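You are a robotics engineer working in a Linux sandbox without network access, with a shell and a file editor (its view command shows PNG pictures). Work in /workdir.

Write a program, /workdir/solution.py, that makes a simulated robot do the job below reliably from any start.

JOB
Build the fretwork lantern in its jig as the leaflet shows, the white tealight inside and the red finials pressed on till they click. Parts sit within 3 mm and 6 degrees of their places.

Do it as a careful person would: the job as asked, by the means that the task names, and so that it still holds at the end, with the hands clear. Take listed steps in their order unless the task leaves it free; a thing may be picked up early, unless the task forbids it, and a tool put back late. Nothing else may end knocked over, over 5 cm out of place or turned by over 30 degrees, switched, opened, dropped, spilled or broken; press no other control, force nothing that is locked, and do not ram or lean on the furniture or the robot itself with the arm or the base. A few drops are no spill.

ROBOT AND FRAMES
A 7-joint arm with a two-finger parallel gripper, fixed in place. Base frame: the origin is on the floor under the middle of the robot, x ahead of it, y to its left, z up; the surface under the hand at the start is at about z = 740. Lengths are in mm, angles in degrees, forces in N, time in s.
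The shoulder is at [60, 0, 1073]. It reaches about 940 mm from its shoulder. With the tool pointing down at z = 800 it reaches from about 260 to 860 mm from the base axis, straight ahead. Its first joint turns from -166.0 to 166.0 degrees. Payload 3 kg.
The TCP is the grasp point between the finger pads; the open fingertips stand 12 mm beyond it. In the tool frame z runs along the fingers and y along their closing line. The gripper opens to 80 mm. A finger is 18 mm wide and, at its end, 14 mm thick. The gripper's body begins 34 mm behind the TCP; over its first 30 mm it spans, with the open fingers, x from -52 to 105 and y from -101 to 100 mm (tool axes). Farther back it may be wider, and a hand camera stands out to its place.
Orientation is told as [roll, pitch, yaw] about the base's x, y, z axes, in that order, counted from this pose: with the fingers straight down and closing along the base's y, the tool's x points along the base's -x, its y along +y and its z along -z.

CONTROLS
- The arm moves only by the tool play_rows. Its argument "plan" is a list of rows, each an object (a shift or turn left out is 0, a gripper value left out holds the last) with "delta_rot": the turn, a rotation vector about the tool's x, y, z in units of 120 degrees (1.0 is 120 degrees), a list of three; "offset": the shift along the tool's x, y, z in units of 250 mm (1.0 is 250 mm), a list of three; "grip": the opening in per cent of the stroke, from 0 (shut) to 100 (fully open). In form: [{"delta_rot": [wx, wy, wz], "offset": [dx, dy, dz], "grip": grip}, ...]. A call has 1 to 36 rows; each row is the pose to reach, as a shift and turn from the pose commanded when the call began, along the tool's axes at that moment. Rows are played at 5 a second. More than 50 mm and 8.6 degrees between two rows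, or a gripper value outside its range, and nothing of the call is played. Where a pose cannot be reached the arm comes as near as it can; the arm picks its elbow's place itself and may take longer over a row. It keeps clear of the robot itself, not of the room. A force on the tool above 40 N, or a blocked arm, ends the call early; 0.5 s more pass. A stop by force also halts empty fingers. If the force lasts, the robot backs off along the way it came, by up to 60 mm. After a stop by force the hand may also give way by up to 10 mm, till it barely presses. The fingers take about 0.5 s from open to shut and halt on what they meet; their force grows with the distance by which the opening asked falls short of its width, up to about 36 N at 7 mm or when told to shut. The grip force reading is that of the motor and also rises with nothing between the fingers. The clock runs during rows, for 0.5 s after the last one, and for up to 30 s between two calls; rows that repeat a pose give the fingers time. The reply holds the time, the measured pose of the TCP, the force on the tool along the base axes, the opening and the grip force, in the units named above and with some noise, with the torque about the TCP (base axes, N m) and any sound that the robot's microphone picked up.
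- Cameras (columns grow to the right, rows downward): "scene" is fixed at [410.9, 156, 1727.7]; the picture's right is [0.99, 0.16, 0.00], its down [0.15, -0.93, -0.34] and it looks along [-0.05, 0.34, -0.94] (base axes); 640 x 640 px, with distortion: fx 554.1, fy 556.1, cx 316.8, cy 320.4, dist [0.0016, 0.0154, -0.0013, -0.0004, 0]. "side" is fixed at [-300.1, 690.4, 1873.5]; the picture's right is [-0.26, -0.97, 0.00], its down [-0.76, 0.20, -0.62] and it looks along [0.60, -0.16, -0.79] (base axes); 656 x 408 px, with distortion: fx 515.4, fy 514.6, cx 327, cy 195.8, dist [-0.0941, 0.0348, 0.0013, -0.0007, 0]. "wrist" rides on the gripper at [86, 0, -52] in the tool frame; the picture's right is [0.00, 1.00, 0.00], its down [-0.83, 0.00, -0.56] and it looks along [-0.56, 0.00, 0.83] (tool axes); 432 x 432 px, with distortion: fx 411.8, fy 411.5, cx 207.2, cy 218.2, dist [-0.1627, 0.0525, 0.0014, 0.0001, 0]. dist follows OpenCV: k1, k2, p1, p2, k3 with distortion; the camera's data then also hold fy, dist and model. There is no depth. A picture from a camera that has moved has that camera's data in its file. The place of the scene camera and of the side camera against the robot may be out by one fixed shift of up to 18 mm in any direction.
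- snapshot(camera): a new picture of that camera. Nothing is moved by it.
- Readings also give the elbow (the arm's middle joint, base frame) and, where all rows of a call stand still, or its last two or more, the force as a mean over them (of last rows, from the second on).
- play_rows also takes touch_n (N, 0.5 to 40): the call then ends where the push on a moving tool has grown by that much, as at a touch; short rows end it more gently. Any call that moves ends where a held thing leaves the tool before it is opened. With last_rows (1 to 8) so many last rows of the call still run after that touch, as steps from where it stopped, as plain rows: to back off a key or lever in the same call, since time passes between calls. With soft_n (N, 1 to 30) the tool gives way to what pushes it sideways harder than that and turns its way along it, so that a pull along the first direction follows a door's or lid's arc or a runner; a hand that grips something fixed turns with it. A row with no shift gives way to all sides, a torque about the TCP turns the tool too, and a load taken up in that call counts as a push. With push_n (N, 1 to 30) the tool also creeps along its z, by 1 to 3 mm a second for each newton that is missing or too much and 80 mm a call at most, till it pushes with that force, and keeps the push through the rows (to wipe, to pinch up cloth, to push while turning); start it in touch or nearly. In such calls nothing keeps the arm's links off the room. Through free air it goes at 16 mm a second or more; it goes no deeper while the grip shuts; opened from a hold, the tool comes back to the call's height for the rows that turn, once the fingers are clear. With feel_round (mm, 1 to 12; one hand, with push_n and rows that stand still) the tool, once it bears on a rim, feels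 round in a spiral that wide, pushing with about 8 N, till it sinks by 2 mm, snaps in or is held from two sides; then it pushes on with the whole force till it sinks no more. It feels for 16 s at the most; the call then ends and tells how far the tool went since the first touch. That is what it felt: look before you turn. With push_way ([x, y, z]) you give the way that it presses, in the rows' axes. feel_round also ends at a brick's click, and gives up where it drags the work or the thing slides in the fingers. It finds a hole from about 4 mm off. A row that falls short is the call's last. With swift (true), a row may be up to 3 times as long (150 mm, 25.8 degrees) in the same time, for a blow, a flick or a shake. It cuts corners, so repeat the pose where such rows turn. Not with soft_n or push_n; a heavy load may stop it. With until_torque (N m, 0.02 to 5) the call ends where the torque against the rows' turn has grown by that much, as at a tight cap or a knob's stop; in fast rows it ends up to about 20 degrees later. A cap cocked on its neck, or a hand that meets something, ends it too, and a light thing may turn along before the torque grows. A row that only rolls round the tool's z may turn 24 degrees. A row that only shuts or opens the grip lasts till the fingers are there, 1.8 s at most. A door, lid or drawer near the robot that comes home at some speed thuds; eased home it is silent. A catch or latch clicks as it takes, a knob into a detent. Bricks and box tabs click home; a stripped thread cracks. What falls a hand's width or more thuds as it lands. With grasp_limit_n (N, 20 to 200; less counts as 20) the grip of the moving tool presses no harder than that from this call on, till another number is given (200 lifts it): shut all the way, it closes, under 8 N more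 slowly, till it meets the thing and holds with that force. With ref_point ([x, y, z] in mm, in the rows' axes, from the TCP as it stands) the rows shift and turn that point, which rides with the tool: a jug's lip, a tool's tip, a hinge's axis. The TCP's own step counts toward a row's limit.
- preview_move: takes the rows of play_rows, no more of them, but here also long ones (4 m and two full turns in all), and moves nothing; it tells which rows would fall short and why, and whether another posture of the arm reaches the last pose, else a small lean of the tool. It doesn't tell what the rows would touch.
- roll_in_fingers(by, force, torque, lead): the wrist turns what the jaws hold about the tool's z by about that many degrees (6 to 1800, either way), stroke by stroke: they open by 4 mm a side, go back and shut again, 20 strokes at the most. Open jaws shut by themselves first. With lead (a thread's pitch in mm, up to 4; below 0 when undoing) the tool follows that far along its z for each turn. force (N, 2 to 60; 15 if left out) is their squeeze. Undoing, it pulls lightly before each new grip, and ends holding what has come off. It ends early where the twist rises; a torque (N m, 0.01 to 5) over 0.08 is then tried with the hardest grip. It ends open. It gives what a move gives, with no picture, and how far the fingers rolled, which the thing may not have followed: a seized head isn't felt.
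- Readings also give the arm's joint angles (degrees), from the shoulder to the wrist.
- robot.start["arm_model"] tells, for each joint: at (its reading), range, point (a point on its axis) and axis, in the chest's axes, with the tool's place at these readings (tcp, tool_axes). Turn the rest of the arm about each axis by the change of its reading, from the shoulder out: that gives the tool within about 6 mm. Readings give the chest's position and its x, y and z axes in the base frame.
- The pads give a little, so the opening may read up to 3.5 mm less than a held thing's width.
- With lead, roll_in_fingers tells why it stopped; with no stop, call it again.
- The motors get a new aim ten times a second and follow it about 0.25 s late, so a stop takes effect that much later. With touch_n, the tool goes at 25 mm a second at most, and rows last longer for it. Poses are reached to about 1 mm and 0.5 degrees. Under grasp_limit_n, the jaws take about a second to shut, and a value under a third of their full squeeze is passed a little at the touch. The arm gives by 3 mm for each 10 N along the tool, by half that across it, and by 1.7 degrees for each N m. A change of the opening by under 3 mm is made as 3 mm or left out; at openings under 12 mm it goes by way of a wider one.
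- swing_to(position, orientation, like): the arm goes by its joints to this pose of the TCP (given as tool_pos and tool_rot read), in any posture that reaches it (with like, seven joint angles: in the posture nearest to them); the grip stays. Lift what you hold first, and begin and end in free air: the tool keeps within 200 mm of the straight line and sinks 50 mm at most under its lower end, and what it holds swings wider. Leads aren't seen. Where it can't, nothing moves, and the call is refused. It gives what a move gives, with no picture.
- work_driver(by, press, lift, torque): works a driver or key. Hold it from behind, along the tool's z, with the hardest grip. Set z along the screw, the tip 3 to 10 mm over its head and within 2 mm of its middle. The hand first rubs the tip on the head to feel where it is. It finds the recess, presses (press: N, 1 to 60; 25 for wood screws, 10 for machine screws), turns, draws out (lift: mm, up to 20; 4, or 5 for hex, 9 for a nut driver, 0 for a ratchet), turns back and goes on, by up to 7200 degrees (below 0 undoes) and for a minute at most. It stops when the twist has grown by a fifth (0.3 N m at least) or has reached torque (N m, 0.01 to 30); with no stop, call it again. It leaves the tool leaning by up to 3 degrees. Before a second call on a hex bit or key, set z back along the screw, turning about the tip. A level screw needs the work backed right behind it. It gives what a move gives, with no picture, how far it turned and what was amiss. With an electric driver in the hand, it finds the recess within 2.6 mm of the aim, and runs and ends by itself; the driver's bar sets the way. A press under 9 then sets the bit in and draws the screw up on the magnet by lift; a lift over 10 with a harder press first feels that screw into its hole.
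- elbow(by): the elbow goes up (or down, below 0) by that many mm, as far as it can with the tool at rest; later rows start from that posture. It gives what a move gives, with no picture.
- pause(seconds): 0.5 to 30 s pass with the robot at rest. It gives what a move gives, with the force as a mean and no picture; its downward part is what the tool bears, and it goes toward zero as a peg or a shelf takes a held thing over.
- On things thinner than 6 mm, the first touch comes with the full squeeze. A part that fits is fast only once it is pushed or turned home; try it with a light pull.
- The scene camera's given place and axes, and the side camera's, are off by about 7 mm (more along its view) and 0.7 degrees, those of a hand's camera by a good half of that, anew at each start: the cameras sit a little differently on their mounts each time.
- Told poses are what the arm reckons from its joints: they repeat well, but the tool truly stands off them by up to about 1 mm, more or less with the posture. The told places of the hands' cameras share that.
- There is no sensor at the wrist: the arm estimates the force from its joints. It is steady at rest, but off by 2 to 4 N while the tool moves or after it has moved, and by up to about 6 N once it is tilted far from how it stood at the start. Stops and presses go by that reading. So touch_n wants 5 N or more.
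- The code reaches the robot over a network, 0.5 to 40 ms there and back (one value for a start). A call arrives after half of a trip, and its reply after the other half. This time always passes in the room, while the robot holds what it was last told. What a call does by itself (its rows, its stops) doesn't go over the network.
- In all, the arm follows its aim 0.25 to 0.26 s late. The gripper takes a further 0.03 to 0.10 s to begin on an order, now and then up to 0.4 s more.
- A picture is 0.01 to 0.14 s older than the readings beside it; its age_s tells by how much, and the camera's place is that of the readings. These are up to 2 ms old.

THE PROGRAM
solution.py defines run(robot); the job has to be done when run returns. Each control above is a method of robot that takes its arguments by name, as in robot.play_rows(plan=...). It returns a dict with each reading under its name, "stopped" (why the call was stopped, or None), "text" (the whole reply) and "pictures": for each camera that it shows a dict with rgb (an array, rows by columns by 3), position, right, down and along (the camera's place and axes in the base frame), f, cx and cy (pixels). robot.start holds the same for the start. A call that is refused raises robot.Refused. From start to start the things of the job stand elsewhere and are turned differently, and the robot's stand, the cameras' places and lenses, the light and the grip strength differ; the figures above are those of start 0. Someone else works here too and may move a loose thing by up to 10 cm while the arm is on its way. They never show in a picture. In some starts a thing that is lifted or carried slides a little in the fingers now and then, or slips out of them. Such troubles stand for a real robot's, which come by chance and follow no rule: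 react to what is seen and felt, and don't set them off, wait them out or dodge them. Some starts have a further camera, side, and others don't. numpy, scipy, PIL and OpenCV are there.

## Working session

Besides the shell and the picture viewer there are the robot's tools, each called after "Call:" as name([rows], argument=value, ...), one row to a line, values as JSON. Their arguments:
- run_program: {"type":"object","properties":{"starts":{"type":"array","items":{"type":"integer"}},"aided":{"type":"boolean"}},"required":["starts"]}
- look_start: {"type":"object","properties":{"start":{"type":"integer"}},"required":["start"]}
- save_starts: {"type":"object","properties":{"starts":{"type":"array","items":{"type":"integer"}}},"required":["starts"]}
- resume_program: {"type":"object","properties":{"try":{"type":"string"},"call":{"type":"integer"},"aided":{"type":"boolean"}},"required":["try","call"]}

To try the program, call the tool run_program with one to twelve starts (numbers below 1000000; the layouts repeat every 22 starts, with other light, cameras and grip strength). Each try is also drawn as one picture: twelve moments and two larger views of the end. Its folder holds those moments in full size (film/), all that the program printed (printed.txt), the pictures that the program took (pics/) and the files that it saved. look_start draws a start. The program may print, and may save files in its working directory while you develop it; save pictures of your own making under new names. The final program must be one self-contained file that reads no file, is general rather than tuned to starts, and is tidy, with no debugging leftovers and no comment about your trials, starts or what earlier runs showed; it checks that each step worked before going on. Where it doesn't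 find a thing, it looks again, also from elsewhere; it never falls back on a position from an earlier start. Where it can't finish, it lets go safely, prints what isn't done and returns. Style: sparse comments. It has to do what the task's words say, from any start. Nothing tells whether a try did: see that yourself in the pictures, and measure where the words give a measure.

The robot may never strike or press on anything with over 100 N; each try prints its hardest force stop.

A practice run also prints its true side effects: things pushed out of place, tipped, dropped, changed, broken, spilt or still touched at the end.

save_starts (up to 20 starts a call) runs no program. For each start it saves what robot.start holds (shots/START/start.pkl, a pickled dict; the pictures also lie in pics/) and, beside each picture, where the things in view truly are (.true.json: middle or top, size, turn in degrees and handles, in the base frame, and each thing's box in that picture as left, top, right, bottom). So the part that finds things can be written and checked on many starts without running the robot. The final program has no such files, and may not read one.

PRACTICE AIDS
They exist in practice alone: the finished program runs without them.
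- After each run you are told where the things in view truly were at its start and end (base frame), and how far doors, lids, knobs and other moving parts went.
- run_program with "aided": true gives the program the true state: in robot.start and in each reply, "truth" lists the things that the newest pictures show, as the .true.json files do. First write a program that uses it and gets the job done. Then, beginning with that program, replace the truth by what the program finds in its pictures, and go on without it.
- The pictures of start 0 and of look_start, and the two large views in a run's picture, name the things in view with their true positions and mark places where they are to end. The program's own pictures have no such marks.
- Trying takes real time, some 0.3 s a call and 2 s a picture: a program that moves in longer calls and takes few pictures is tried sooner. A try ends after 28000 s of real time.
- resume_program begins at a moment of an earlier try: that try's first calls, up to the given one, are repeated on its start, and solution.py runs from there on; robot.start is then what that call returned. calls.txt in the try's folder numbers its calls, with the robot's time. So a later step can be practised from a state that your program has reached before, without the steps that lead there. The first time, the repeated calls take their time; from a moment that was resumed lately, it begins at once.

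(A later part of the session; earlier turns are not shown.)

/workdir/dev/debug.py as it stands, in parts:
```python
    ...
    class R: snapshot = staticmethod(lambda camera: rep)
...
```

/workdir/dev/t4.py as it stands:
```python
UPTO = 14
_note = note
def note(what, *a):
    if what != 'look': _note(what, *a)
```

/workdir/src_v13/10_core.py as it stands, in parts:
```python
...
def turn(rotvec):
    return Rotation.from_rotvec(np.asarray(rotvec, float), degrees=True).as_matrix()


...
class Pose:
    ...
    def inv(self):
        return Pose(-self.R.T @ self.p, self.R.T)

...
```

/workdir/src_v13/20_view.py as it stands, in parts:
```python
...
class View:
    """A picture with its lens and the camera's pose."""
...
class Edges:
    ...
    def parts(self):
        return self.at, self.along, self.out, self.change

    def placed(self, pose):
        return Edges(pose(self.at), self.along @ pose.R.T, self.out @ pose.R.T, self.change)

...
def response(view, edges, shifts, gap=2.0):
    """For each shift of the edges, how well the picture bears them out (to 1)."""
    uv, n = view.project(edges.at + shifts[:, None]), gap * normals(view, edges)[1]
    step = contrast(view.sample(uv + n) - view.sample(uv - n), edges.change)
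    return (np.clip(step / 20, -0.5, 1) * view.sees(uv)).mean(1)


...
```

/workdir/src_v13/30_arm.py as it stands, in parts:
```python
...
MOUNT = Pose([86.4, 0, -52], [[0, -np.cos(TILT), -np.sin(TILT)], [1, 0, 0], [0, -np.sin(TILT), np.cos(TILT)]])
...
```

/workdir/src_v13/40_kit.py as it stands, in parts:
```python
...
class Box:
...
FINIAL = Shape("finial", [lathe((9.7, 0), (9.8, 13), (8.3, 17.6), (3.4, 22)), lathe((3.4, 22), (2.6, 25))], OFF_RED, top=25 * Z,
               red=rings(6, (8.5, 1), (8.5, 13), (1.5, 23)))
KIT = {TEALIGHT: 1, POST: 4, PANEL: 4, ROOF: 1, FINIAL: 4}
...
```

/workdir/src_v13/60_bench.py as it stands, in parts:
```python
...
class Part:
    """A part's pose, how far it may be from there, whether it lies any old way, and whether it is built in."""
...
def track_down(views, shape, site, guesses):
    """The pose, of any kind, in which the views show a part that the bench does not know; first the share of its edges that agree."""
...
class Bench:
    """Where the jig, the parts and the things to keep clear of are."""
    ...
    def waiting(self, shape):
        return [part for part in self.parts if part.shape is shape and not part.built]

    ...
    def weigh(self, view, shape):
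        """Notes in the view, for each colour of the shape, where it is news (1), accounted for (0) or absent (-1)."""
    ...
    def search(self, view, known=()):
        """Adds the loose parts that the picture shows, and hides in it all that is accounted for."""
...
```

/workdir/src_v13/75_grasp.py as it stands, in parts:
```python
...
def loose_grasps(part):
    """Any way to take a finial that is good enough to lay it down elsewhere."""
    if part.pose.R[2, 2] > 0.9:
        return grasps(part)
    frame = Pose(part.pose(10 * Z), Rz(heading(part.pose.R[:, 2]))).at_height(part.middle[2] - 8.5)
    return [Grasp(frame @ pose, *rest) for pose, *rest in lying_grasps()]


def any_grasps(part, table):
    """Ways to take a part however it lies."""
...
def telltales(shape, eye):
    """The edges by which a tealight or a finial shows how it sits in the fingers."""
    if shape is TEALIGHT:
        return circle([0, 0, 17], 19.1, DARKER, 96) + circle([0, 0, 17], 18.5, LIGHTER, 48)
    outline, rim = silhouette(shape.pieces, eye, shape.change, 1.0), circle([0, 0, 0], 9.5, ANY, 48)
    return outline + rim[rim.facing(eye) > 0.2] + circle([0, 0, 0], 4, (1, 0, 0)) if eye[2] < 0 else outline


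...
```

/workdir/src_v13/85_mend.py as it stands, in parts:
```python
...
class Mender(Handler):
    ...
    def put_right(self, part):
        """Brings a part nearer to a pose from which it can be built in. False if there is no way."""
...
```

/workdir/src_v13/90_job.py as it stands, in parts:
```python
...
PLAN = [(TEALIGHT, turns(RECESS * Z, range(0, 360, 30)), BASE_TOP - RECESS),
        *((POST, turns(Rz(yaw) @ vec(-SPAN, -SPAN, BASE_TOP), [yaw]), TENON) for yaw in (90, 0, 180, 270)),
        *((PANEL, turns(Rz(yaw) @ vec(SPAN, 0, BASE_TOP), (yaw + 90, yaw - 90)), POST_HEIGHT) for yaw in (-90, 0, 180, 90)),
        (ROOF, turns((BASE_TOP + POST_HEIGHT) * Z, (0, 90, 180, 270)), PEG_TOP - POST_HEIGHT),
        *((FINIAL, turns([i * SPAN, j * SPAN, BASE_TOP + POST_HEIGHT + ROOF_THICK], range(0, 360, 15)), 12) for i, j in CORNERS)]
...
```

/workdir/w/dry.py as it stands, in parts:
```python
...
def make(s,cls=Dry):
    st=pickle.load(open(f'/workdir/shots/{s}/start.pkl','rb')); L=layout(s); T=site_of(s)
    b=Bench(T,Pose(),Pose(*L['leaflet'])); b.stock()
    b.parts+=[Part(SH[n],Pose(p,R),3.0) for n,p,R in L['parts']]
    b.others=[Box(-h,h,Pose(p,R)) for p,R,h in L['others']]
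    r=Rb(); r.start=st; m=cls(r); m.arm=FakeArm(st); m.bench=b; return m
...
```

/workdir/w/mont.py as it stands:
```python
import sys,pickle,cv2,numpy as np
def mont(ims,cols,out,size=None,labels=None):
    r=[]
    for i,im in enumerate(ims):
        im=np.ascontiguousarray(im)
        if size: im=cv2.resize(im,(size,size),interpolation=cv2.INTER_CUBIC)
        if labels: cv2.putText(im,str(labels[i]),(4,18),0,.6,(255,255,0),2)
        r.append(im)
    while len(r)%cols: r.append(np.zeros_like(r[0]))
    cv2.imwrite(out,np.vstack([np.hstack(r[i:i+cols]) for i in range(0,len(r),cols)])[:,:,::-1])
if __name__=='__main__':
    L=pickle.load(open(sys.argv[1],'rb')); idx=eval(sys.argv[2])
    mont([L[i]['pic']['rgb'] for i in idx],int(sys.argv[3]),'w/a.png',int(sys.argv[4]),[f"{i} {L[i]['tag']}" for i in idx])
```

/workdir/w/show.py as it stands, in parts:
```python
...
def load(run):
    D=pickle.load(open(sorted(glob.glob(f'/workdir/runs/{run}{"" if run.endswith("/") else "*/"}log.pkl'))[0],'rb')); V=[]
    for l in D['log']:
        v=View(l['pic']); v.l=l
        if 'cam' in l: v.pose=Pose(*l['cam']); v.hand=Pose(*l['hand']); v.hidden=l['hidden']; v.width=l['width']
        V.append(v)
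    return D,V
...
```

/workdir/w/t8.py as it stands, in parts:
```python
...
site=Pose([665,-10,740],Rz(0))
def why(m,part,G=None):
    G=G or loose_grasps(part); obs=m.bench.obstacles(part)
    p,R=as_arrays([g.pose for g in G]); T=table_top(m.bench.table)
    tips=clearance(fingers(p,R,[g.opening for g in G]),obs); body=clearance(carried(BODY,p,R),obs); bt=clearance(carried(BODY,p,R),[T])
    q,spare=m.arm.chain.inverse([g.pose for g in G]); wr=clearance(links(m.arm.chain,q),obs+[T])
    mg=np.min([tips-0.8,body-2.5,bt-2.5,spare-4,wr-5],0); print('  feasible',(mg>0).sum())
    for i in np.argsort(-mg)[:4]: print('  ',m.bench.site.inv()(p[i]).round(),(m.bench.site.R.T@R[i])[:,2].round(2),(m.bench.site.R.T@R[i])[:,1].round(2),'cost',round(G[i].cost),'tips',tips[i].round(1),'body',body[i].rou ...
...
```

```bash
cd /workdir && for s in 178 179 180 181; do echo "== $s"; grep -v -e tracked -e " spot " -e " grip " -e grooves -e "let go" -e " check " -e "mount" -e bench -e "lowered .*\[.* -\?[01]\.[0-9]*\]" runs/060_start$s/notes.txt | cut -c1-170 | sed 's/ z [0-9.]* F .*//; s/\(0\.[0-9][0-9]\)[0-9]*/\1/g' | awk '/looked for/{h=$0;next} {if(h)print h; h=""; print} END{if(h)print h}' | head -48; done
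```

```text
== 178
  90.2 #16 slip  -0.33 92.47559300663715 92.47559300663715 [92.48] call 72
  94.4 #16 lowered tealight [ 0.13 -0.23 -0.  ] call 75
 102.5 #18 shut in finial [-107.18   76.16    9.8 ]
 306.5 #32 lowered panel [-0.13 -0.33 -0.1 ] call 227
 395.0    >> stopped in row 3: the held thing left the tool; the commanded pose is now the measured one {} None
 395.0 #39 MISHAP  the roof slipped in the fingers call 286
   true lantern roof [-149. -194.   15.] 0 109
 444.1 #47 looked for  roof 0.70 [-149.23 -193.36    4.82] [ 0. -0.  1.]
   FOUND err [ 0.56 -0.77 10.65] tilt 0 0.2
 513.8 #52 REFUSED  [-10.5  -2.5  -1.2 150.4  66.9  42.1  49.3] [ -23.23   12.07    1.51  131.41   89.64   36.75 -129.  ] it found no way there; nothing moved
 522.8 #53 slip  0.33 75.94304103617807 75.94304103617807 [75.94 37.1  34.2  37.19 37.66] call 363
 527.3 #53 lowered finial [-0.31 -0.16  0.1 ] call 366
 542.9    >> stopped in row 30: the force on the tool changed by as much as was asked; the commanded po {} snap
 542.9 #53 press finial snap [ 1.01 -0.55  0.43]
 564.8    >> the held thing left the tool; the commanded pose is now the measured one {} thud
 564.8 #55 MISHAP  the held thing left the tool; the commanded pose is now the measured one call 387
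 600.4 #58 slip  0.33 63.79776477952398 63.79776477952398 [63.8  30.89 42.8  36.29 27.59] call 410
 619.5    >> stopped in row 30: the force on the tool changed by as much as was asked; the commanded po {} snap
 619.5 #58 press finial snap [1.21 0.22 0.55]
 675.6 #63 slip  -0.33 71.09724503002951 71.09724503002951 [71.1  35.42 28.9  27.5  25.36] call 460
 695.4    >> stopped in row 28: the force on the tool changed by as much as was asked; the commanded po {} snap
 695.4 #63 press finial snap [ 1.57 -0.2   0.63]
 716.2    >> stopped in row 4: the held thing left the tool; the commanded pose is now the measured one {} None
 716.2 #65 MISHAP  the finial slipped out of the fingers call 485
 752.1 #68 slip  0.33 67.15521775274476 67.15521775274476 [67.16 20.58 37.95 38.71 29.12] call 507
 774.6    >> stopped in row 29: the force on the tool changed by as much as was asked; the commanded po {} snap
 774.6 #68 press finial snap [1.36 0.52 0.71]
== 179
  87.8 #16 slip  0.0 57.576137147224344 57.576137147224344 [57.58] call 72
 100.2 #18 shut in finial [ -19.56 -102.52    9.8 ]
 148.2    >> the held thing left the tool; the commanded pose is now the measured one {} None
 148.2 #20 MISHAP  the held thing left the tool; the commanded pose is now the measured one call 115
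   true grooved post [138. 241.  19.] 100 54
 208.0 #28 looked for  post 0.88 [135.61 239.64  18.22] [ 0.58  0.79 -0.17]
   FOUND err [2.29 1.25 0.34] tilt 100 99.9
   true grooved post [138. 241.  19.] 100 54
 364.0 #43 looked for  post 0.90 [135.65 239.66  18.08] [ 0.58  0.79 -0.17]
   FOUND err [2.24 1.24 0.47] tilt 100 99.9
 364.0 #43 MISHAP  no post can be taken call 237
Traceback (most recent call last):
  File "solution.py", line 1745, in run
    builder.build()
    ~~~~~~~~~~~~~^^
  File "solution.py", line 1737, in build
    self.persist(self.advance)
    ~~~~~~~~~~~~^^^^^^^^^^^^^^
  File "solution.py", line 1726, in persist
    self.recover()
    ~~~~~~~~~~~~^^
  File "solution.py", line 1430, in recover
    self.let_go()
    ~~~~~~~~~~~^^
  File "solution.py", line 1311, in let_go
    self.release()
    ~~~~~~~~~~~~^^
  File "solution.py", line 1288, in release
    arm.grip(min(arm.width + 2 * play, 80))
    ~~~~~~~~^^^^^^^^^^^^^^^^^^^^^^^^^^^^^^^
  File "solution.py", line 468, in grip
    self.play([self.aim] * 2, opening, grasp_limit_n=limit)
    ~~~~~~~~~^^^^^^^^^^^^^^^^^^^^^^^^^^^^^^^^^^^^^^^^^^^^^^
  File "solution.py", line 431, in play
    self.read(self.robot.play_rows(plan=rows, **options))
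              ~~~~~~~~~~~~~~~~~~~~^^^^^^^^^^^^^^^^^^^^^^
  File "solution.py", line 1845, in g
    if B[0] is not None and hasattr(B[0], 'arm') and B[0].arm.reply['clock'] > LIMIT[0]: raise SystemError('limit')
                                                                                         ^^^^^^^^^^^^^^^^^^^^^^^^^^
SystemError: limit

== 180
  89.6 #16 slip  15.0 49.69196636554325 48.091110927666364 [49.69] call 71
 102.9 #18 shut in finial [101.69 117.48   9.8 ]
 150.0 #20 shut in finial [101.69 117.48   9.8 ]
 161.8 #21 MISHAP  the finial is not where it was call 111
 169.7 #22 shut in finial [85.46 73.47  9.8 ]
 236.0 #25 lowered post [0.85 0.15 3.51] call 156
 247.5 #25 press post None [ 0.98 -0.01  0.36]
 405.4 #36 lowered panel [ 0.11  0.23 18.52] call 270
 415.4 #36 lowered panel [ 0.31  0.33 18.71] call 276
 436.3 #36 lowered panel [ 0.53  0.7  18.4 ] call 289
 458.8 #36 lowered panel [ 0.63  0.45 18.3 ] call 304
 460.8 #36 MISHAP  the panel does not go in call 305
   true fretwork panel [ 21. 291.  27.] 90 -90
 513.0 #44 looked for  panel 0.90 [ 21.12 291.3   26.67] [ 1.  0. -0.]
   FOUND err [-0.3  -0.53  0.19] tilt 90 89.8
 577.0 #46 push panel [ 21.4  227.77  38.44] [-0.12 28.    0.  ] [   0.    0. -135.]
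   true fretwork panel [ 21. 312.  27.] 90 -90
 625.9 #54 looked for  panel 0.93 [ 21.58 311.96  26.52] [ 1.    0.01 -0.01]
   FOUND err [-1.   -0.46  0.35] tilt 90 89.5
 652.6 #54 push panel [-49.18 311.59  37.86] [28.    0.15  0.  ] [  -0.    0. -134.]
   true fretwork panel [ 38. 312.  27.] 90 -89
 700.2 #62 looked for  panel 0.97 [ 37.85 312.4   26.79] [ 1.    0.01 -0.01]
   FOUND err [-0.19 -0.27  0.07] tilt 90 89.7
 723.3 #62 push panel [-32.91 311.66  37.86] [28.    0.29  0.  ] [   0.    0. -134.]
   true fretwork panel [ 54. 313.  27.] 90 -90
 769.5 #70 looked for  panel 0.95 [ 53.89 312.63  26.56] [ 1.    0.01 -0.  ]
   FOUND err [-0.36  0.22  0.3 ] tilt 90 89.8
 793.2 #70 push panel [-16.87 312.11  37.59] [28.    0.21  0.  ] [   0.    0. -134.]
   true fretwork panel [ 69. 313.  27.] 90 -89
 839.5 #78 looked for  panel 0.99 [ 69.89 312.59  26.46] [ 1.    0.01 -0.01]
   FOUND err [-0.69 -0.08  0.41] tilt 90 89.6
 862.9 #78 push panel [ -0.87 311.87  37.62] [28.    0.28  0.  ] [  -0.    0. -134.]
   true fretwork panel [ 86. 314.  27.] 90 -89
 911.8 #86 looked for  panel 0.96 [ 86.62 313.12  26.49] [ 1.    0.01 -0.01]
   FOUND err [-1.14 -0.3   0.37] tilt 90 89.6
 935.2 #86 push panel [ 15.86 312.38  37.78] [28.    0.29  0.  ] [   0.    0. -134.]
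   true fretwork panel [103. 314.  27.] 90 -89
 984.7 #94 looked for  panel 0.93 [103.22 313.5   26.29] [ 1.    0.02 -0.  ]
   FOUND err [-0.6  -0.31  0.57] tilt 90 89.9
1005.5 #94 push panel [ 32.48 312.14  37.52] [27.99  0.54  0.  ] [-0. -0. 46.]
   true fretwork panel [118. 315.  27.] 91 -92
1049.3 #102 looked for  panel 0.94 [118.53 314.55  26.88] [ 1.   -0.04 -0.01]
   FOUND err [-0.67  0.12 -0.02] tilt 91 89.4
1069.9 #102 push panel [ 47.32 314.55  38.  ] [28. -0.  0.] [-0.  0. 45.]
   true fretwork panel [129. 313.  24.] 100 -98
1113.3 #109 looked for  panel 0.95 [128.69 312.92  22.79] [ 0.98 -0.14 -0.16]
   FOUND err [-0.01  0.08  1.07] tilt 100 80.5
1133.2 #109 push panel [ 58.94 322.5   40.96] [27.74 -3.81  0.  ] [  0. -20. 127.]
== 181
  84.0 #16 slip  -0.33 61.31037731827227 61.31037731827227 [61.31] call 70
  96.2 #18 shut in finial [ -30.32 -101.1    11.  ]
  96.2 #18 shut in finial [105.57 112.36   9.8 ]
 142.5 #20 shut in finial [ 168.71 -268.94    9.8 ]
 195.1 #21 push finial [   0.47 -100.16   13.2 ] [-67.97  -2.07   0.  ] [ 0. -0.  2.]
 524.3 #46 slip  -2.0 47.33746470577627 34.801724795980455 [47.34 41.44 29.89 45.22 33.89] call 362
 524.3 #46 hold finial SLID -2.0
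 544.0    >> stopped in row 27: the force on the tool changed by as much as was asked; the commanded po {} snap
 544.0 #46 press finial snap [0.64 0.19 0.51]
 588.5 #50 slip  0.0 50.52 50.52 [50.52 22.56 18.49 27.57 22.24] call 404
 606.5    >> stopped in row 31: the force on the tool changed by as much as was asked; the commanded po {} snap
 606.5 #50 press finial snap [ 1.39 -0.12  0.41]
 655.8 #54 slip  1.0 58.86595490451422 58.86595490451422 [58.87 22.37 18.7  29.58 22.96] call 449
 676.6    >> stopped in row 33: the force on the tool changed by as much as was asked; the commanded po {} snap
 676.6 #54 press finial snap [1.46 0.47 0.31]
 721.7 #58 slip  0.33 56.7871519349139 56.7871519349139 [56.79 24.09 20.3  28.9  21.76] call 491
 746.6    >> stopped in row 30: the force on the tool changed by as much as was asked; the commanded po {} snap
 746.6 #58 press finial snap [2.01 1.19 0.72]
```

```bash
cd /workdir && python3 - <<'E'
import glob,re,collections
D=collections.defaultdict(list)
for f in sorted(glob.glob('runs/*/notes.txt')):
    r=f.split('/')[1]
    if int(r[:3])<20: continue
    for l in open(f):
        m=re.search(r'lowered (\w+) \[ *(\S+) +(\S+) +(\S+) *\]',l)
        if m and abs(float(m[4]))>2: D[m[1]].append((r,round(float(m[4]),1)))
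for k,v in D.items():
    g=collections.defaultdict(list)
    for r,x in v: g[r.replace('_start','/')].append(x)
    print(k,' '.join(f"{r}:{x[:7]}".replace(' ','') for r,x in g.items())[:2200]); print()
E
grep -h "SLID" runs/0[2-6]*/notes.txt | awk '{printf "%s:%.1f ", substr($4,1,3),$6}' | cut -c1-1200; echo; grep -A1 -B3 "lowered panel .*18\." runs/060_start180/notes.txt | cut -c1-200 | head -20
```

```text
finial 022/22:[-2.5] 022/23:[-2.1] 022/28:[-2.1] 022/33:[-2.1] 025/36:[-2.5] 027/53:[-2.2] 027/59:[-2.1] 027/60:[-2.2] 027/61:[-2.2] 027/65:[-2.2] 027/67:[-2.1] 034/0:[-2.0] 034/10:[-2.5] 034/14:[-2.1] 036/7:[-2.2]

tealight 022/25:[3.1]

post 022/25:[13.3] 022/29:[15.8] 022/32:[13.9] 025/40:[16.6,17.6,17.8,14.5] 032/70:[14.1] 034/0:[16.3] 034/10:[16.7] 034/19:[2.7] 034/5:[13.9] 051/160:[8.0,6.1,3.7,4.0,6.5,5.8,4.1] 054/160:[6.5,33.6,35.0,34.5,33.1,34.8,39.6] 056/0:[4.4,2.5] 057/0:[14.3] 057/3:[27.9,27.9,28.2,27.5,28.0,27.6,27.9] 060/180:[3.5]

panel 025/34:[11.6] 034/0:[16.5] 034/14:[16.6,16.3,17.7] 055/160:[16.3] 056/0:[18.7,18.7,18.5,19.0,18.4,18.5] 056/19:[-2.1] 056/3:[17.3,17.8,18.6] 057/0:[17.2,16.4,17.7] 057/11:[96.6,96.1,96.2,96.0,96.0,95.8] 057/3:[16.0,16.9,17.9] 060/180:[18.5,18.7,18.9,18.4,18.3,18.3]

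roof 027/67:[4.8] 034/0:[3.3]

fin:-1.7 tea:1.3 fin:-2.0 

 375.3 #35 check panel 0.55 [-0.02 -0.45  0.21]
 383.9 #36 spot panel 0.94 moved [0.31 0.14 0.  ] 0.0 site [-27.68 289.88   4.  ] ('true', array([-0.82,  0.01,  1.11]))
 391.5 #36 grip panel 3.5 F 34.9 [-0.2 -0.2 -0.4] err [ 0.2  -0.31 -0.43  0.05  0.31 -0.01] rot [ -0.   0. 135.] q [ 65.  43.   3.  90.  -3.  46. -65.]
 405.4 #36 lowered panel [ 0.11  0.23 18.52] call 270 z 870.1 F [ 0.2 -0.7  1. ] STOP
 415.4 #36 lowered panel [ 0.31  0.33 18.71] call 276 z 870.3 F [ 0.1 -0.9  1. ] STOP
 424.7 #36 lowered panel [ 0.58 -0.34 18.91] call 281 z 870.5 F [-0.7 -2.5  0.7] STOP
 436.3 #36 lowered panel [ 0.53  0.7  18.4 ] call 289 z 870.0 F [-0.2 -1.6  0. ] STOP
 448.7 #36 lowered panel [ 0.88  0.7  18.3 ] call 298 z 869.9 F [ 1.5 -0.8 -0.3] STOP
 458.8 #36 lowered panel [ 0.63  0.45 18.3 ] call 304 z 869.9 F [-0.6 -2.   2. ] STOP
 460.8 #36 MISHAP  the panel does not go in call 305 z 966.5 F [ 1.  -0.6 -1. ] 
```

```bash
cd /workdir && python3 - <<'E'
import cv2,numpy as np,glob
ims=[]
for n in (447,473,518,592):
    im=cv2.imread(glob.glob(f'runs/059_start180/pics/{n}_wrist.png')[0])[272:432,120:290]
    im=cv2.resize((255*(im/255.)**0.6).astype(np.uint8),None,fx=2.2,fy=2.2,interpolation=cv2.INTER_CUBIC); cv2.putText(im,str(n),(5,20),0,0.6,(0,255,255),2); ims.append(im)
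cv2.imwrite('w/m.png',np.hstack(ims))
E
cat runs/059_start180/pics/518_wrist.json | tr -d ' \n' | cut -c1-500; echo; cat src/20_view.py | sed -n 1,250p
```

```text
{"position":[446.8,529.6,896.1],"right":[-0.0113,1.0,0.0075],"down":[0.1017,-0.0063,0.9948],"along":[0.9947,0.0119,-0.1017],"f":411.8,"cx":207.2,"cy":218.2,"fy":411.5,"dist":[-0.1627,0.0525,0.0014,0.0001,0],"model":"radial","age_s":0.029}



# ---------------------------------------------------------------- pictures

class View:
    """A picture with its lens and the camera's pose."""

    def __init__(self, picture, pose=None):
        self.rgb = np.asarray(picture["rgb"])
        self.smooth = cv2.GaussianBlur(self.rgb.astype(np.float32), (0, 0), 0.6)
        axes = np.array([picture["right"], picture["down"], picture["along"]]).T
        self.pose = pose or Pose(picture["position"], Rotation.from_matrix(axes).as_matrix())
        self.focal = vec(picture["f"], picture.get("fy", picture["f"]))
        self.centre = vec(picture["cx"], picture["cy"])
        self.dist = np.array(picture.get("dist", np.zeros(5)), float)
        self.hidden = np.zeros(self.rgb.shape[:2], np.uint8)
        self.hand, self.evidence = None, {}
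        self.depth = np.full(self.hidden.shape, np.inf)

    def project(self, points, pose=None):
        pose = pose or self.pose
        c = (np.asarray(points, float) - pose.p) @ pose.R
        depth = np.maximum(c[..., 2], 1e-3)
        x, y = np.clip(c[..., 0] / depth, -1.2, 1.2), np.clip(c[..., 1] / depth, -1.2, 1.2)
        k1, k2, p1, p2, k3 = self.dist
        r = x * x + y * y
        g = 1 + r * (k1 + r * (k2 + r * k3))
        bent = [x * g + 2 * p1 * x * y + p2 * (r + 2 * x * x), y * g + p1 * (r + 2 * y * y) + 2 * p2 * x * y]
        return np.stack(bent, -1) * self.focal + self.centre

    def rays(self, pixels):
        flat = (np.asarray(pixels, float).reshape(-1, 1, 2) - self.centre) / self.focal
        flat = cv2.undistortPoints(flat, np.eye(3), self.dist)[:, 0]
        return np.c_[flat, np.ones(len(flat))] @ self.pose.R.T

    def on_level(self, pixels, z):
        rays = self.rays(pixels)
        return self.pose.p + rays * ((z - self.pose.p[2]) / rays[:, 2])[:, None]

    def sample(self, pixels, image=None):
        uv = np.asarray(pixels, np.float32)
        image = self.smooth if image is None else image
        flat = uv.reshape(-1, uv.shape[-2], 2)
        out = cv2.remap(image, flat[..., 0], flat[..., 1], cv2.INTER_LINEAR, borderMode=cv2.BORDER_REPLICATE)
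        return out.reshape(uv.shape[:-1] + image.shape[2:])

    def nearest(self, pixels, image):
        at = np.clip(np.rint(pixels), 0, np.array(image.shape[1::-1]) - 1).astype(int)
        return image[at[..., 1], at[..., 0]]

    def sees(self, pixels, border=3):
        inside = ((pixels >= border) & (pixels < np.array(self.rgb.shape[1::-1]) - border)).all(-1)
        return inside & (self.nearest(pixels, self.hidden) == 0)

    def block(self, boxes):
        """Notes for each pixel how far ahead the nearest of the boxes is."""
        rays = self.rays(np.indices(self.depth.shape)[::-1].reshape(2, -1).T)
        ways, depth = unit(rays), self.depth.reshape(-1)
        for box in boxes:
            toward, size = box.pose.p - self.pose.p, box.half @ box.half
            near = np.flatnonzero((ways @ toward) ** 2 > toward @ toward - size)
            ends = (np.outer((-1, 1), box.half) + toward @ box.pose.R)[..., None] / (rays[near] @ box.pose.R).T
            enter, leave = ends.min(0).max(0), ends.max(0).min(0)
            depth[near] = np.minimum(depth[near], np.where((enter > 0) & (enter < leave), enter, np.inf))

    def unblocked(self, points, pixels):
        return (points - self.pose.p) @ self.pose.R[:, 2] < self.nearest(pixels, self.depth) + 5

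    def cover(self, points, mask=None, grow=2):
        """Marks the convex hull of the points in the mask, by default as hidden."""
        mask = self.hidden if mask is None else mask
        hull = cv2.convexHull(np.rint(self.project(points)).astype(np.int32))
        cv2.fillConvexPoly(mask, hull, 1)
        if grow:
            cv2.polylines(mask, [hull], True, 1, 2 * grow + 1)
        return mask


class Edges:
    """Points on a thing's outline: place, direction, way out, and the change of colour on the way out."""

    def __init__(self, at, along, out, change):
        self.at = np.array(at, float).reshape(-1, 3)
        self.along, self.out, self.change = (
            np.broadcast_to(np.asarray(a, float), self.at.shape) for a in (along, out, change))

    def __len__(self):
        return len(self.at)

    def __add__(self, other):
        return Edges(*(np.vstack(pair) for pair in zip(self.parts(), other.parts())))

    def __radd__(self, zero):
        return self

    def __getitem__(self, pick):
        return Edges(*(a[pick] for a in self.parts()))

    def parts(self):
        return self.at, self.along, self.out, self.change

    def placed(self, pose):
        return Edges(pose(self.at), self.along @ pose.R.T, self.out @ pose.R.T, self.change)

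    def facing(self, eye):
        """The sine by which each edge's outer side looks at the eye."""
        return (unit(eye - self.at) * self.out).sum(1)


def line(a, b, out, change, step=2.5):
    a, b = np.asarray(a, float), np.asarray(b, float)
    return Edges(np.linspace(a, b, max(2, int(np.linalg.norm(b - a) / step) + 1)), unit(b - a), out, change)


def circle(centre, radius, change, count=24):
    a = np.linspace(0, 2 * np.pi, count, endpoint=False)
    out = np.c_[np.cos(a), np.sin(a), 0 * a]
    return Edges(np.asarray(centre, float) + radius * out, np.cross(Z, out), out, change)


def oblong(centre, half_x, half_y, change, step=2.5, trim=1.5):
    centre = np.asarray(centre, float)
    return sum(line(centre + s * a * u - (b - trim) * v, centre + s * a * u + (b - trim) * v, s * u, change, step)
               for a, u, b, v in ((half_x, X, half_y, Y), (half_y, Y, half_x, X)) for s in (1, -1))


def corners(low, high):
    return np.array([[x, y, z] for x in (low[0], high[0]) for y in (low[1], high[1]) for z in (low[2], high[2])], float)


def normals(view, edges):
    uv = view.project(edges.at)
    t = view.project(edges.at + 0.2 * edges.along) - uv
    n = np.c_[-t[:, 1], t[:, 0]] / (np.linalg.norm(t, axis=1, keepdims=True) + 1e-9)
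    side = ((view.project(edges.at + 0.2 * edges.out) - uv) * n).sum(1)
    return uv, n * np.where(side < 0, -1, 1)[:, None]


def contrast(step, change):
    """How strongly a colour step is of the expected kind; no expectation takes any step."""
    size = np.linalg.norm(change, axis=-1)
    return np.where(size > 0, (step * change).sum(-1) / (size + 1e-9), 0.6 * np.linalg.norm(step, axis=-1))


def trace(view, edges, reach):
    """Looks across each edge for the step in colour. Gives pixels, normals, found and in view."""
    uv, n = normals(view, edges)
    s = np.arange(-reach - 1.5, reach + 1.6, 0.25)
    profile = view.sample(uv[:, None] + n[:, None] * s[:, None])
    step, s = contrast(profile[:, 4:] - profile[:, :-4], edges.change[:, None]), s[2:-2]
    best = (step * (1 - 0.4 * (s / (reach + 1)) ** 2)).argmax(1)
    peak = step[np.arange(len(best)), best]
    weight = np.clip(step - 0.6 * peak[:, None], 0, None) * (np.abs(s - s[best][:, None]) < 1.6)
    offset = (weight * s).sum(1) / (weight.sum(1) + 1e-9)
    found = uv + n * offset[:, None]
    seen = view.sees(uv) & view.unblocked(edges.at, uv)
    return found, n, seen & view.sees(found) & (peak > 2.5) & (np.abs(offset) < reach), seen


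def response(view, edges, shifts, gap=2.0):
    """For each shift of the edges, how well the picture bears them out (to 1)."""
    uv, n = view.project(edges.at + shifts[:, None]), gap * normals(view, edges)[1]
    step = contrast(view.sample(uv + n) - view.sample(uv - n), edges.change)
    return (np.clip(step / 20, -0.5, 1) * view.sees(uv)).mean(1)


def grid(frame, reach, step):
    """Shifts in the frame's plane."""
    span = step * np.arange(-np.ceil(reach / step), np.ceil(reach / step) + 1)
    return (span[:, None, None] * frame.R[:, 0] + span[:, None] * frame.R[:, 1]).reshape(-1, 3)


def fit(sights, place, spread, reaches=(5, 3, 2, 1.5), start=None):
    """Fits the pose place(x) to (view, edges) pairs; spread is how far each of x is expected to go.

    Gives x and the share of the edges in view that agree with it.
    """
    spread = np.asarray(spread, float)
    x = np.zeros(len(spread)) if start is None else np.array(start, float)
    for reach in reaches:
        traced = [(view, edges.at, *trace(view, edges.placed(place(x)), reach)) for view, edges in sights]

        def misses(x):
            pose = place(x)
            return np.concatenate([((view.project(pose(at[ok])) - found[ok]) * n[ok]).sum(1)
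                                   for view, at, found, n, ok, _ in traced])

        soft = max(0.4, reach / 5)
        x = least_squares(lambda x: np.r_[soften(misses(x), soft), x / spread], x, method="lm", max_nfev=200).x
    in_view = sum(seen.sum() for *_, seen in traced)
    return x, (np.abs(misses(x)) < 1.0).sum() / max(in_view, 8)


def soften(miss, scale):
    """Residuals whose squares add up to a Cauchy loss."""
    return np.sign(miss) * scale * np.sqrt(np.log1p((miss / scale) ** 2))


def lathe(*profile):
    """Points round the z axis for (radius, height) pairs."""
    return np.vstack([circle([0, 0, z], r, 0, 48).at for r, z in profile])


def silhouette(pieces, eye, change, step=2.0):
    """The outline of convex pieces, each given by its points, as seen from the eye."""
    ahead = unit(np.vstack(pieces).mean(0) - eye)
    across = np.linalg.svd(ahead[None])[2][1:]

    def flat(points):
        return (500 * ((points - eye) @ across.T) / ((points - eye) @ ahead)[:, None]).astype(np.float32)

    rims = [piece[cv2.convexHull(flat(piece), returnPoints=False)[:, 0]] for piece in pieces]
    outline = []
    for rim in rims:
        sides = np.roll(rim, -1, 0) - rim
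        ends = np.cumsum(np.linalg.norm(np.cross(sides, ahead), axis=1))
        marks = np.arange(step / 2, ends[-1], step)
        i = np.searchsorted(ends, marks)
        at = rim[i] + sides[i] * (1 - (ends[i] - marks) / np.diff(ends, prepend=0)[i])[:, None]
        out = unit(np.cross(sides[i], at - eye))
        out *= np.sign(((at - rim.mean(0)) * out).sum(1))[:, None]
        free = np.ones(len(at), bool)
        for other in (flat(other) for other in rims if other is not rim):
            free &= [cv2.pointPolygonTest(other, uv.tolist(), True) < -0.5 for uv in flat(at)]
        outline.append(Edges(at, np.cross(out, unit(at - eye)), out, change)[free])
    return sum(outline)


def refine(views, shape, pose, frame, spread, reaches=(5, 3, 2, 1.5)):
    """Fits a shape's pose; spread is its expected shift and turn in the frame. Gives the share that agrees, and the pose."""
    def place(x):
        return frame.nudged(x) @ frame.inv() @ pose

    x = np.zeros(6)
    for stage in (reaches[:2], reaches[2:]):
        x, share = fit([(view, shape.edges(view, place(x))) for view in views], place, spread, stage, x)
    return share, place(x)


def locate(view, shape, guesses, frame, reach, spread):
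    """Searches the frame's plane round each guess, and refines the best."""
    pixel = np.linalg.norm(frame.p - view.pose.p) / view.focal[0]
    gap = np.clip(reach / pixel / 10, 1.5, 4)
    shifts, found = grid(frame, reach, gap * pixel), []
    for guess in guesses:
        score = response(view, shape.edges(view, guess).placed(guess), shifts, gap)
        score -= 0.05 * np.linalg.norm(shifts, axis=1) / reach
        found.append((score.max(), guess, shifts[score.argmax()]))
    found.sort(key=lambda item: -item[0])
    return best(refine([view], shape, guess + shift, frame + shift, spread) for _, guess, shift in found[:3])
```

View /workdir/w/m.png

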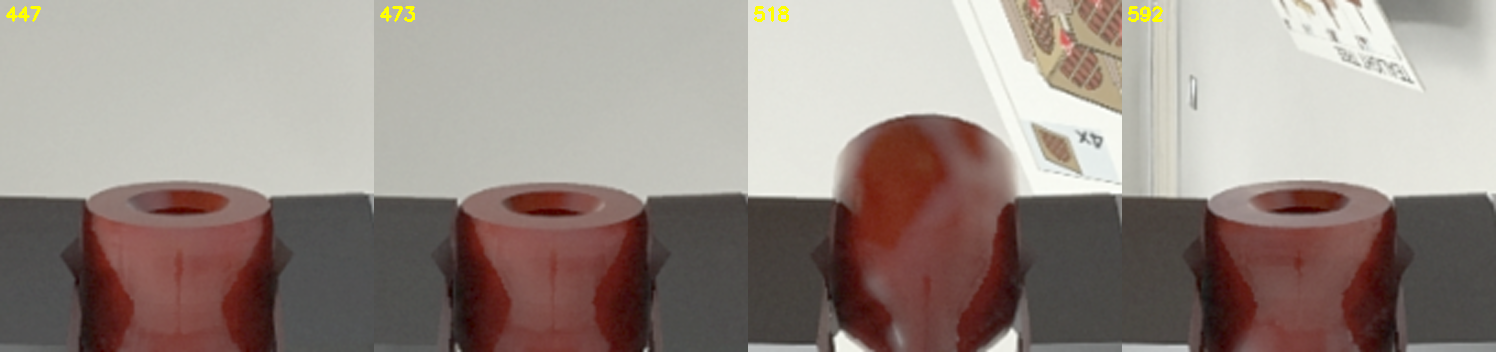

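```bash
cd /workdir && cat w/env.py w/show.py | head -70; cat > w/t29.py <<'E'
from env import *
import json
from PIL import Image
TILTS=(0,-14,14,-20,20,-30,30,-45,45,-60,60)
def scores(view,hold,xs=(0,)):
    slides=np.arange(-15,50)/3; out=[]
    shifts=(slides[:,None,None]*Z+np.array([x*X+y*Y for x in xs for y in (-0.4,0,0.4)])).reshape(-1,3)@view.hand.R.T
    for tilt in TILTS:
        pose=view.hand@Pose(R=turn(tilt*Y))@hold
        e=telltales(FINIAL,pose.inv()(view.pose.p)).placed(pose); r=response(view,e,shifts,1.2).reshape(len(slides),-1).max(1)
        out.append((len(e)*r.max(),r.max(),slides[r.argmax()]))
    return np.array(out)
def filed(run,n,mount):
    j=json.load(open(f'/workdir/runs/{run}/pics/{n:03d}_wrist.json')); j['rgb']=np.array(Image.open(f'/workdir/runs/{run}/pics/{n:03d}_wrist.png').convert('RGB'))
    v=View(j); v.hand=v.pose@MOUNT.inv(); v.pose=v.hand@mount; return v
if __name__=='__main__':
  np.set_printoptions(precision=1,suppress=True,linewidth=200)
  st=list(pickle.load(open('/workdir/runs/060_start180/states.pkl','rb')).values())[-1]; mount=Pose(*st['mount'])
  S=pickle.load(open('/workdir/runs/060_start178/states.pkl','rb'))[363]; hold=Pose(*S['hold']); print(hold.p,hold.R[:,2])
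  for n in (447,473,518,592):
    v=filed('059_start180',n,mount); s=scores(v,hold); print(n,s[:,0],s[0,1].round(2),s[:,2])
  rows=[]
  for f in sorted(glob.glob('/workdir/runs/0[2-6]*/log.pkl')):
    try: D=pickle.load(open(f,'rb'))
    except Exception: continue
    for i,l in enumerate(D['log']):
        if l.get('held')=='finial' and any(n[0]=='slip' for n in l.get('notes',[])):
            v=View(l['pic'],Pose(*l['cam'])); v.hand=Pose(*l['hand']); s=scores(v,Pose(*l['hold'])); rows.append((f.split('/')[3],i,s))
  pickle.dump(rows,open('/workdir/w/cache/holds.pkl','wb')); print(len(rows))
  rows.sort(key=lambda r:-r[2][1:,0].max()/r[2][0,0])
  for r in rows[:14]: print(r[0],r[1],r[2][:,0],r[2][0,1].round(2),r[2][0,2].round(1))
  print(np.percentile([r[2][0,1] for r in rows],[0,1,2,5,10,50])*100)
E
timeout 560 python3 w/t29.py
```

```text
import glob,pickle,sys,os
import numpy as np
np.set_printoptions(suppress=True,precision=2,linewidth=180)
for _f in sorted(glob.glob('/workdir/src/*.py')): exec(compile(open(_f).read(),_f,'exec'))
from mont import mont
def ortho(v,o,ex,ey,w,h,res,grid=0):
    A,B=np.meshgrid(np.arange(-w,w+1e-6,res),np.arange(-h,h+1e-6,res))
    uv=v.project(np.array(o,float)+A[...,None]*ex+B[...,None]*ey).astype(np.float32)
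    im=cv2.remap(v.rgb,uv[...,0],uv[...,1],cv2.INTER_CUBIC)
    if grid:
        g=(np.abs((A+grid/2)%grid-grid/2)<res/2+1e-6)&(np.abs((B+grid/2)%grid-grid/2)<res*2.5)|(np.abs((B+grid/2)%grid-grid/2)<res/2+1e-6)&(np.abs((A+grid/2)%grid-grid/2)<res*2.5)
        im[g]=(0,255,255)
    return im
def note(*a): pass
from env import *
SH={s.name:s for s in (TEALIGHT,POST,PANEL,ROOF,FINIAL)}
class Refused(Exception): pass
import __main__; __main__.Refused=Refused
def load(run):
    D=pickle.load(open(sorted(glob.glob(f'/workdir/runs/{run}{"" if run.endswith("/") else "*/"}log.pkl'))[0],'rb')); V=[]
    for l in D['log']:
        v=View(l['pic']); v.l=l
        if 'cam' in l: v.pose=Pose(*l['cam']); v.hand=Pose(*l['hand']); v.hidden=l['hidden']; v.width=l['width']
        V.append(v)
    return D,V
def dots(im,v,pts,col,k):
    for u in v.project(pts): cv2.circle(im,tuple(np.rint((u+.5)*k-.5).astype(int).tolist()),1,col,-1)
def draw(v,size):
    k=size/v.rgb.shape[0]; im=cv2.resize(v.rgb,(size,size),interpolation=cv2.INTER_CUBIC)
    for what,name,a,pp in v.l.get('notes',[]):
        if what in('spot','hold','check') and len(a)>1:
            P=Pose(*a[1]); P=v.hand@P if what=='hold' else P
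            dots(im,v,P(SH[name].edges(v,P).at[::2]),(0,255,255),k)
    return im
if __name__=='__main__':
    D,V=load(sys.argv[1]); idx=list(eval(sys.argv[2])); size=int(sys.argv[4])
    mont([draw(V[i],size) for i in idx],int(sys.argv[3]),'/workdir/w/a.png',None,idx)
[ 4.6  0.  12.3] [-0.8  0.  -0.6]
447 [50.3 41.5 29.3 23.4 23.8 25.4 19.5 19.1 16.  16.1 10.3] 0.41 [-0.3  2.7 -0.3  3.  -0.7  3.3 -0.7  4.   3.7  5.7  1.7]
473 [47.5 36.7 28.  20.6 21.4 23.  16.1 17.2 12.5 14.5  9.7] 0.39 [-0.3  3.3 -3.7  3.  -0.7  3.  -1.   4.   9.7  5.7  1.7]
518 [32.8 32.2 31.1 25.3 35.2 28.9 32.6 30.6 31.8 29.9 21.8] 0.27 [10.  13.7  4.3 11.7  3.7 11.7  2.  13.   1.3 15.3  2.7]
592 [53.9 40.1 28.3 21.1 22.7 23.3 17.9 18.3 13.9 15.3 11.3] 0.44 [-0.3  2.7 -0.3  3.3  0.   3.3  1.3  4.3  3.7  5.7  2. ]
100
034_start21 214 [28.1 23.7 38.6 27.8 43.4 30.1 34.3 35.3 34.7 27.5 28.1] 0.23 3.0
022_start22 101 [38.8 40.6 29.8 23.7 20.9 23.6 17.9 18.9 13.6 16.  11. ] 0.32 0.0
022_start23 82 [53.9 55.8 47.4 42.6 40.3 22.3 29.7 30.  23.8 30.1 17.7] 0.45 -1.7
025_start41 135 [57.4 29.4 59.  38.9 47.9 22.4 34.8 29.6 21.6 31.3 18.7] 0.48 -0.7
025_start39 533 [33.9 34.1 26.5 19.1 18.1 21.3 13.6 15.3 10.4 12.8  6.5] 0.28 -1.0
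025_start40 157 [49.1 30.2 49.2 39.2 40.5 20.4 31.5 29.2 22.7 28.6 17.2] 0.41 -0.7
022_start25 93 [47.9 30.4 46.8 40.4 38.4 22.8 27.4 31.  21.9 28.3 20.9] 0.4 -1.0
060_start181 46 [47.3 29.9 45.2 41.4 33.9 22.3 26.1 29.5 21.8 28.5 17.6] 0.39 -2.0
034_start21 207 [67.2 38.9 63.4 38.8 51.  25.2 37.6 35.2 25.9 33.5 22.2] 0.56 -0.3
027_start67 102 [53.7 30.6 50.6 38.3 38.  21.4 28.2 28.9 21.9 28.3 17.9] 0.45 -0.3
027_start62 82 [40.  37.4 30.  25.  20.9 26.7 16.1 22.3 13.5 20.4 10.9] 0.33 0.0
022_start26 95 [54.3 30.6 50.6 37.2 40.1 21.1 30.1 26.8 22.3 26.1 18. ] 0.45 -0.3
027_start67 95 [50.3 29.  46.8 39.8 36.8 20.5 28.4 28.8 20.  27.8 15.6] 0.42 -0.7
034_start21 200 [65.7 39.2 60.7 41.4 49.9 26.5 37.7 37.6 26.7 35.5 23.8] 0.55 0.0
[23.  27.7 28.3 35.  39.9 47.5]
```

```bash
cd /workdir && cat w/t8.py | head -40; cat > w/t30.py <<'E'
from t8 import *
from t29 import filed
def from_state(st,lay,built=None):
    m=make(lay); b=m.bench=Bench(Pose(*st['site']), Pose(*st['eye']), Pose(*st['leaflet'])); b.base=Pose(*st['base']); m.bearing=st['bearing']
    b.others=[Box(-np.array(h), h, Pose(*p)) for h, p in st['others']]
    shapes={s.name:s for s in KIT}
    for n,p,s,a,bu in st['parts']:
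        b.parts.append(Part(shapes[n],Pose(*p),s,a and built is None)); b.parts[-1].built=bu and built is None
    for shape, places, _ in PLAN[:built or 0]:
        part=b.waiting(shape)[-1]; part.pose, part.slack, part.built = b.base@places[0], 0.5, True
    return m,b
def states(run): return pickle.load(open(f'/workdir/runs/{run}/states.pkl','rb'))
if __name__=='__main__':
    S=states('060_start180'); st=S[min(S)]; m,b=from_state(st,180%22,13); print(b.leaflet.p,b.leaflet.yaw)
    for ns in ((541,544,547,550,553,556,559),(664,667,670,673,676,679,682)):
        V=[filed('059_start180',n,Pose(*st['mount'])) for n in ns]; b.parts=[p for p in b.parts if p.built]
        for v in V: b.weigh(v,FINIAL)
        share,pose=track_down(V,FINIAL,b.site,[]); print(share,b.site.inv()(pose(FINIAL.middle)),b.site.R.T@pose.R[:,2])
        p=Part(FINIAL,pose,1.0,True); b.parts.append(p); why(m,p,any_grasps(p,b.table)); why(m,p,loose_grasps(p)); EV.clear(); print(m.put_right(p),EV)
E
timeout 560 python3 w/t30.py
```

```text
from t4 import *
site=Pose([665,-10,740],Rz(0))
def why(m,part,G=None):
    G=G or loose_grasps(part); obs=m.bench.obstacles(part)
    p,R=as_arrays([g.pose for g in G]); T=table_top(m.bench.table)
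    tips=clearance(fingers(p,R,[g.opening for g in G]),obs); body=clearance(carried(BODY,p,R),obs); bt=clearance(carried(BODY,p,R),[T])
    q,spare=m.arm.chain.inverse([g.pose for g in G]); wr=clearance(links(m.arm.chain,q),obs+[T])
    mg=np.min([tips-0.8,body-2.5,bt-2.5,spare-4,wr-5],0); print('  feasible',(mg>0).sum())
    for i in np.argsort(-mg)[:4]: print('  ',m.bench.site.inv()(p[i]).round(),(m.bench.site.R.T@R[i])[:,2].round(2),(m.bench.site.R.T@R[i])[:,1].round(2),'cost',round(G[i].cost),'tips',tips[i].round(1),'body',body[i].round(1),bt[i].round(1),'spare',spare[i].round(),'wr',wr[i].round())
if __name__=='__main__':
  for run in ('035_start102','033_start80','034_start14'):
    f=sorted(glob.glob(f'runs/{run}/pics/0*_scene.png'))[1].split('/')[-1][:-4]
    m=from_run(run,f,site,14); b=m.bench
    fin=min(b.waiting(FINIAL),key=lambda p:np.linalg.norm(p.middle[:2]-(891,-135)))
    print(run,'leaflet',b.leaflet.p.round(1),round(b.leaflet.yaw,1),'finial',site.inv()(fin.middle).round(1),round(heading(fin.pose.R[:,2])),[(site.inv()(o.pose.p).round()[:2],o.half.round()[:2]) for o in b.others])
    why(m,fin); EV.clear(); print('  ',m.lay_aside(fin) or m.make_room(fin),EV)
[146.45  75.88  -0.  ] 0.13441853302663503
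0.9476439790575916 [ 62.12 203.15   9.92] [-0.95  0.31  0.  ]
  feasible 0
   [ 63. 203.  17.] [-0.02 -0.05 -1.  ] [-0.31 -0.95  0.06] cost 5 tips -16.2 body -0.2 40.0 spare 32.0 wr 40.0
   [ 63. 203.  17.] [-0.02 -0.05 -1.  ] [ 0.31  0.95 -0.06] cost 5 tips -16.2 body 21.1 40.0 spare 32.0 wr 40.0
   [ 63. 203.  17.] [-0.02 -0.05 -1.  ] [ 0.31  0.95 -0.06] cost 8 tips -16.4 body 21.1 40.0 spare 32.0 wr 40.0
   [ 63. 203.  17.] [-0.02 -0.05 -1.  ] [-0.31 -0.95  0.06] cost 8 tips -16.4 body -0.2 40.0 spare 32.0 wr 40.0
  feasible 6
   [ 61. 203.  17.] [ 0.  0. -1.] [1.   0.04 0.  ] cost 21 tips 1.1 body 5.9 40.0 spare 20.0 wr 40.0
   [ 61. 203.  17.] [ 0.  0. -1.] [-1.   -0.04  0.  ] cost 21 tips 1.1 body 5.9 40.0 spare 36.0 wr 40.0
   [ 61. 203.  17.] [ 0.  0. -1.] [ 1.   -0.05  0.  ] cost 20 tips 0.9 body 5.7 40.0 spare 17.0 wr 40.0
   [ 61. 203.  17.] [ 0.  0. -1.] [-1.    0.05  0.  ] cost 20 tips 0.9 body 5.7 40.0 spare 36.0 wr 40.0
False ['[13fi(62,203) NO]']
0.9278846153846154 [ 99.52 201.15   9.49] [-1.    0.04  0.06]
  feasible 0
   [101. 201.  16.] [ 0.56 -0.   -0.83] [0.04 1.   0.02] cost 11 tips -18.2 body -6.7 -11.9 spare 36.0 wr 17.0
   [101. 201.  16.] [ 0.56 -0.   -0.83] [-0.04 -1.   -0.02] cost 11 tips -18.2 body -2.7 19.4 spare 36.0 wr 17.0
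   [101. 201.  16.] [ 0.38  0.01 -0.92] [0.04 1.   0.02] cost 10 tips -18.2 body -5.6 10.9 spare 37.0 wr 25.0
   [101. 201.  16.] [ 0.38  0.01 -0.92] [-0.04 -1.   -0.02] cost 10 tips -18.2 body 8.2 32.5 spare 37.0 wr 25.0
  feasible 0
   [102. 181.  14.] [ 0.  0. -1.] [-0.05  1.    0.  ] cost 16 tips -0.5 body 11.2 40.0 spare 12.0 wr 32.0
   [102. 181.  16.] [ 0.21  0.01 -0.98] [-0.05  1.    0.  ] cost 18 tips -0.6 body 9.9 31.9 spare 34.0 wr 26.0
   [101. 181.  14.] [ 0.  0. -1.] [0.04 1.   0.  ] cost 15 tips -0.7 body 13.9 40.0 spare 14.0 wr 31.0
   [101. 181.  16.] [ 0.21 -0.01 -0.98] [0.04 1.   0.  ] cost 17 tips -0.8 body 9.9 31.9 spare 34.0 wr 29.0
False ['[13fi(100,201) NO]']
```

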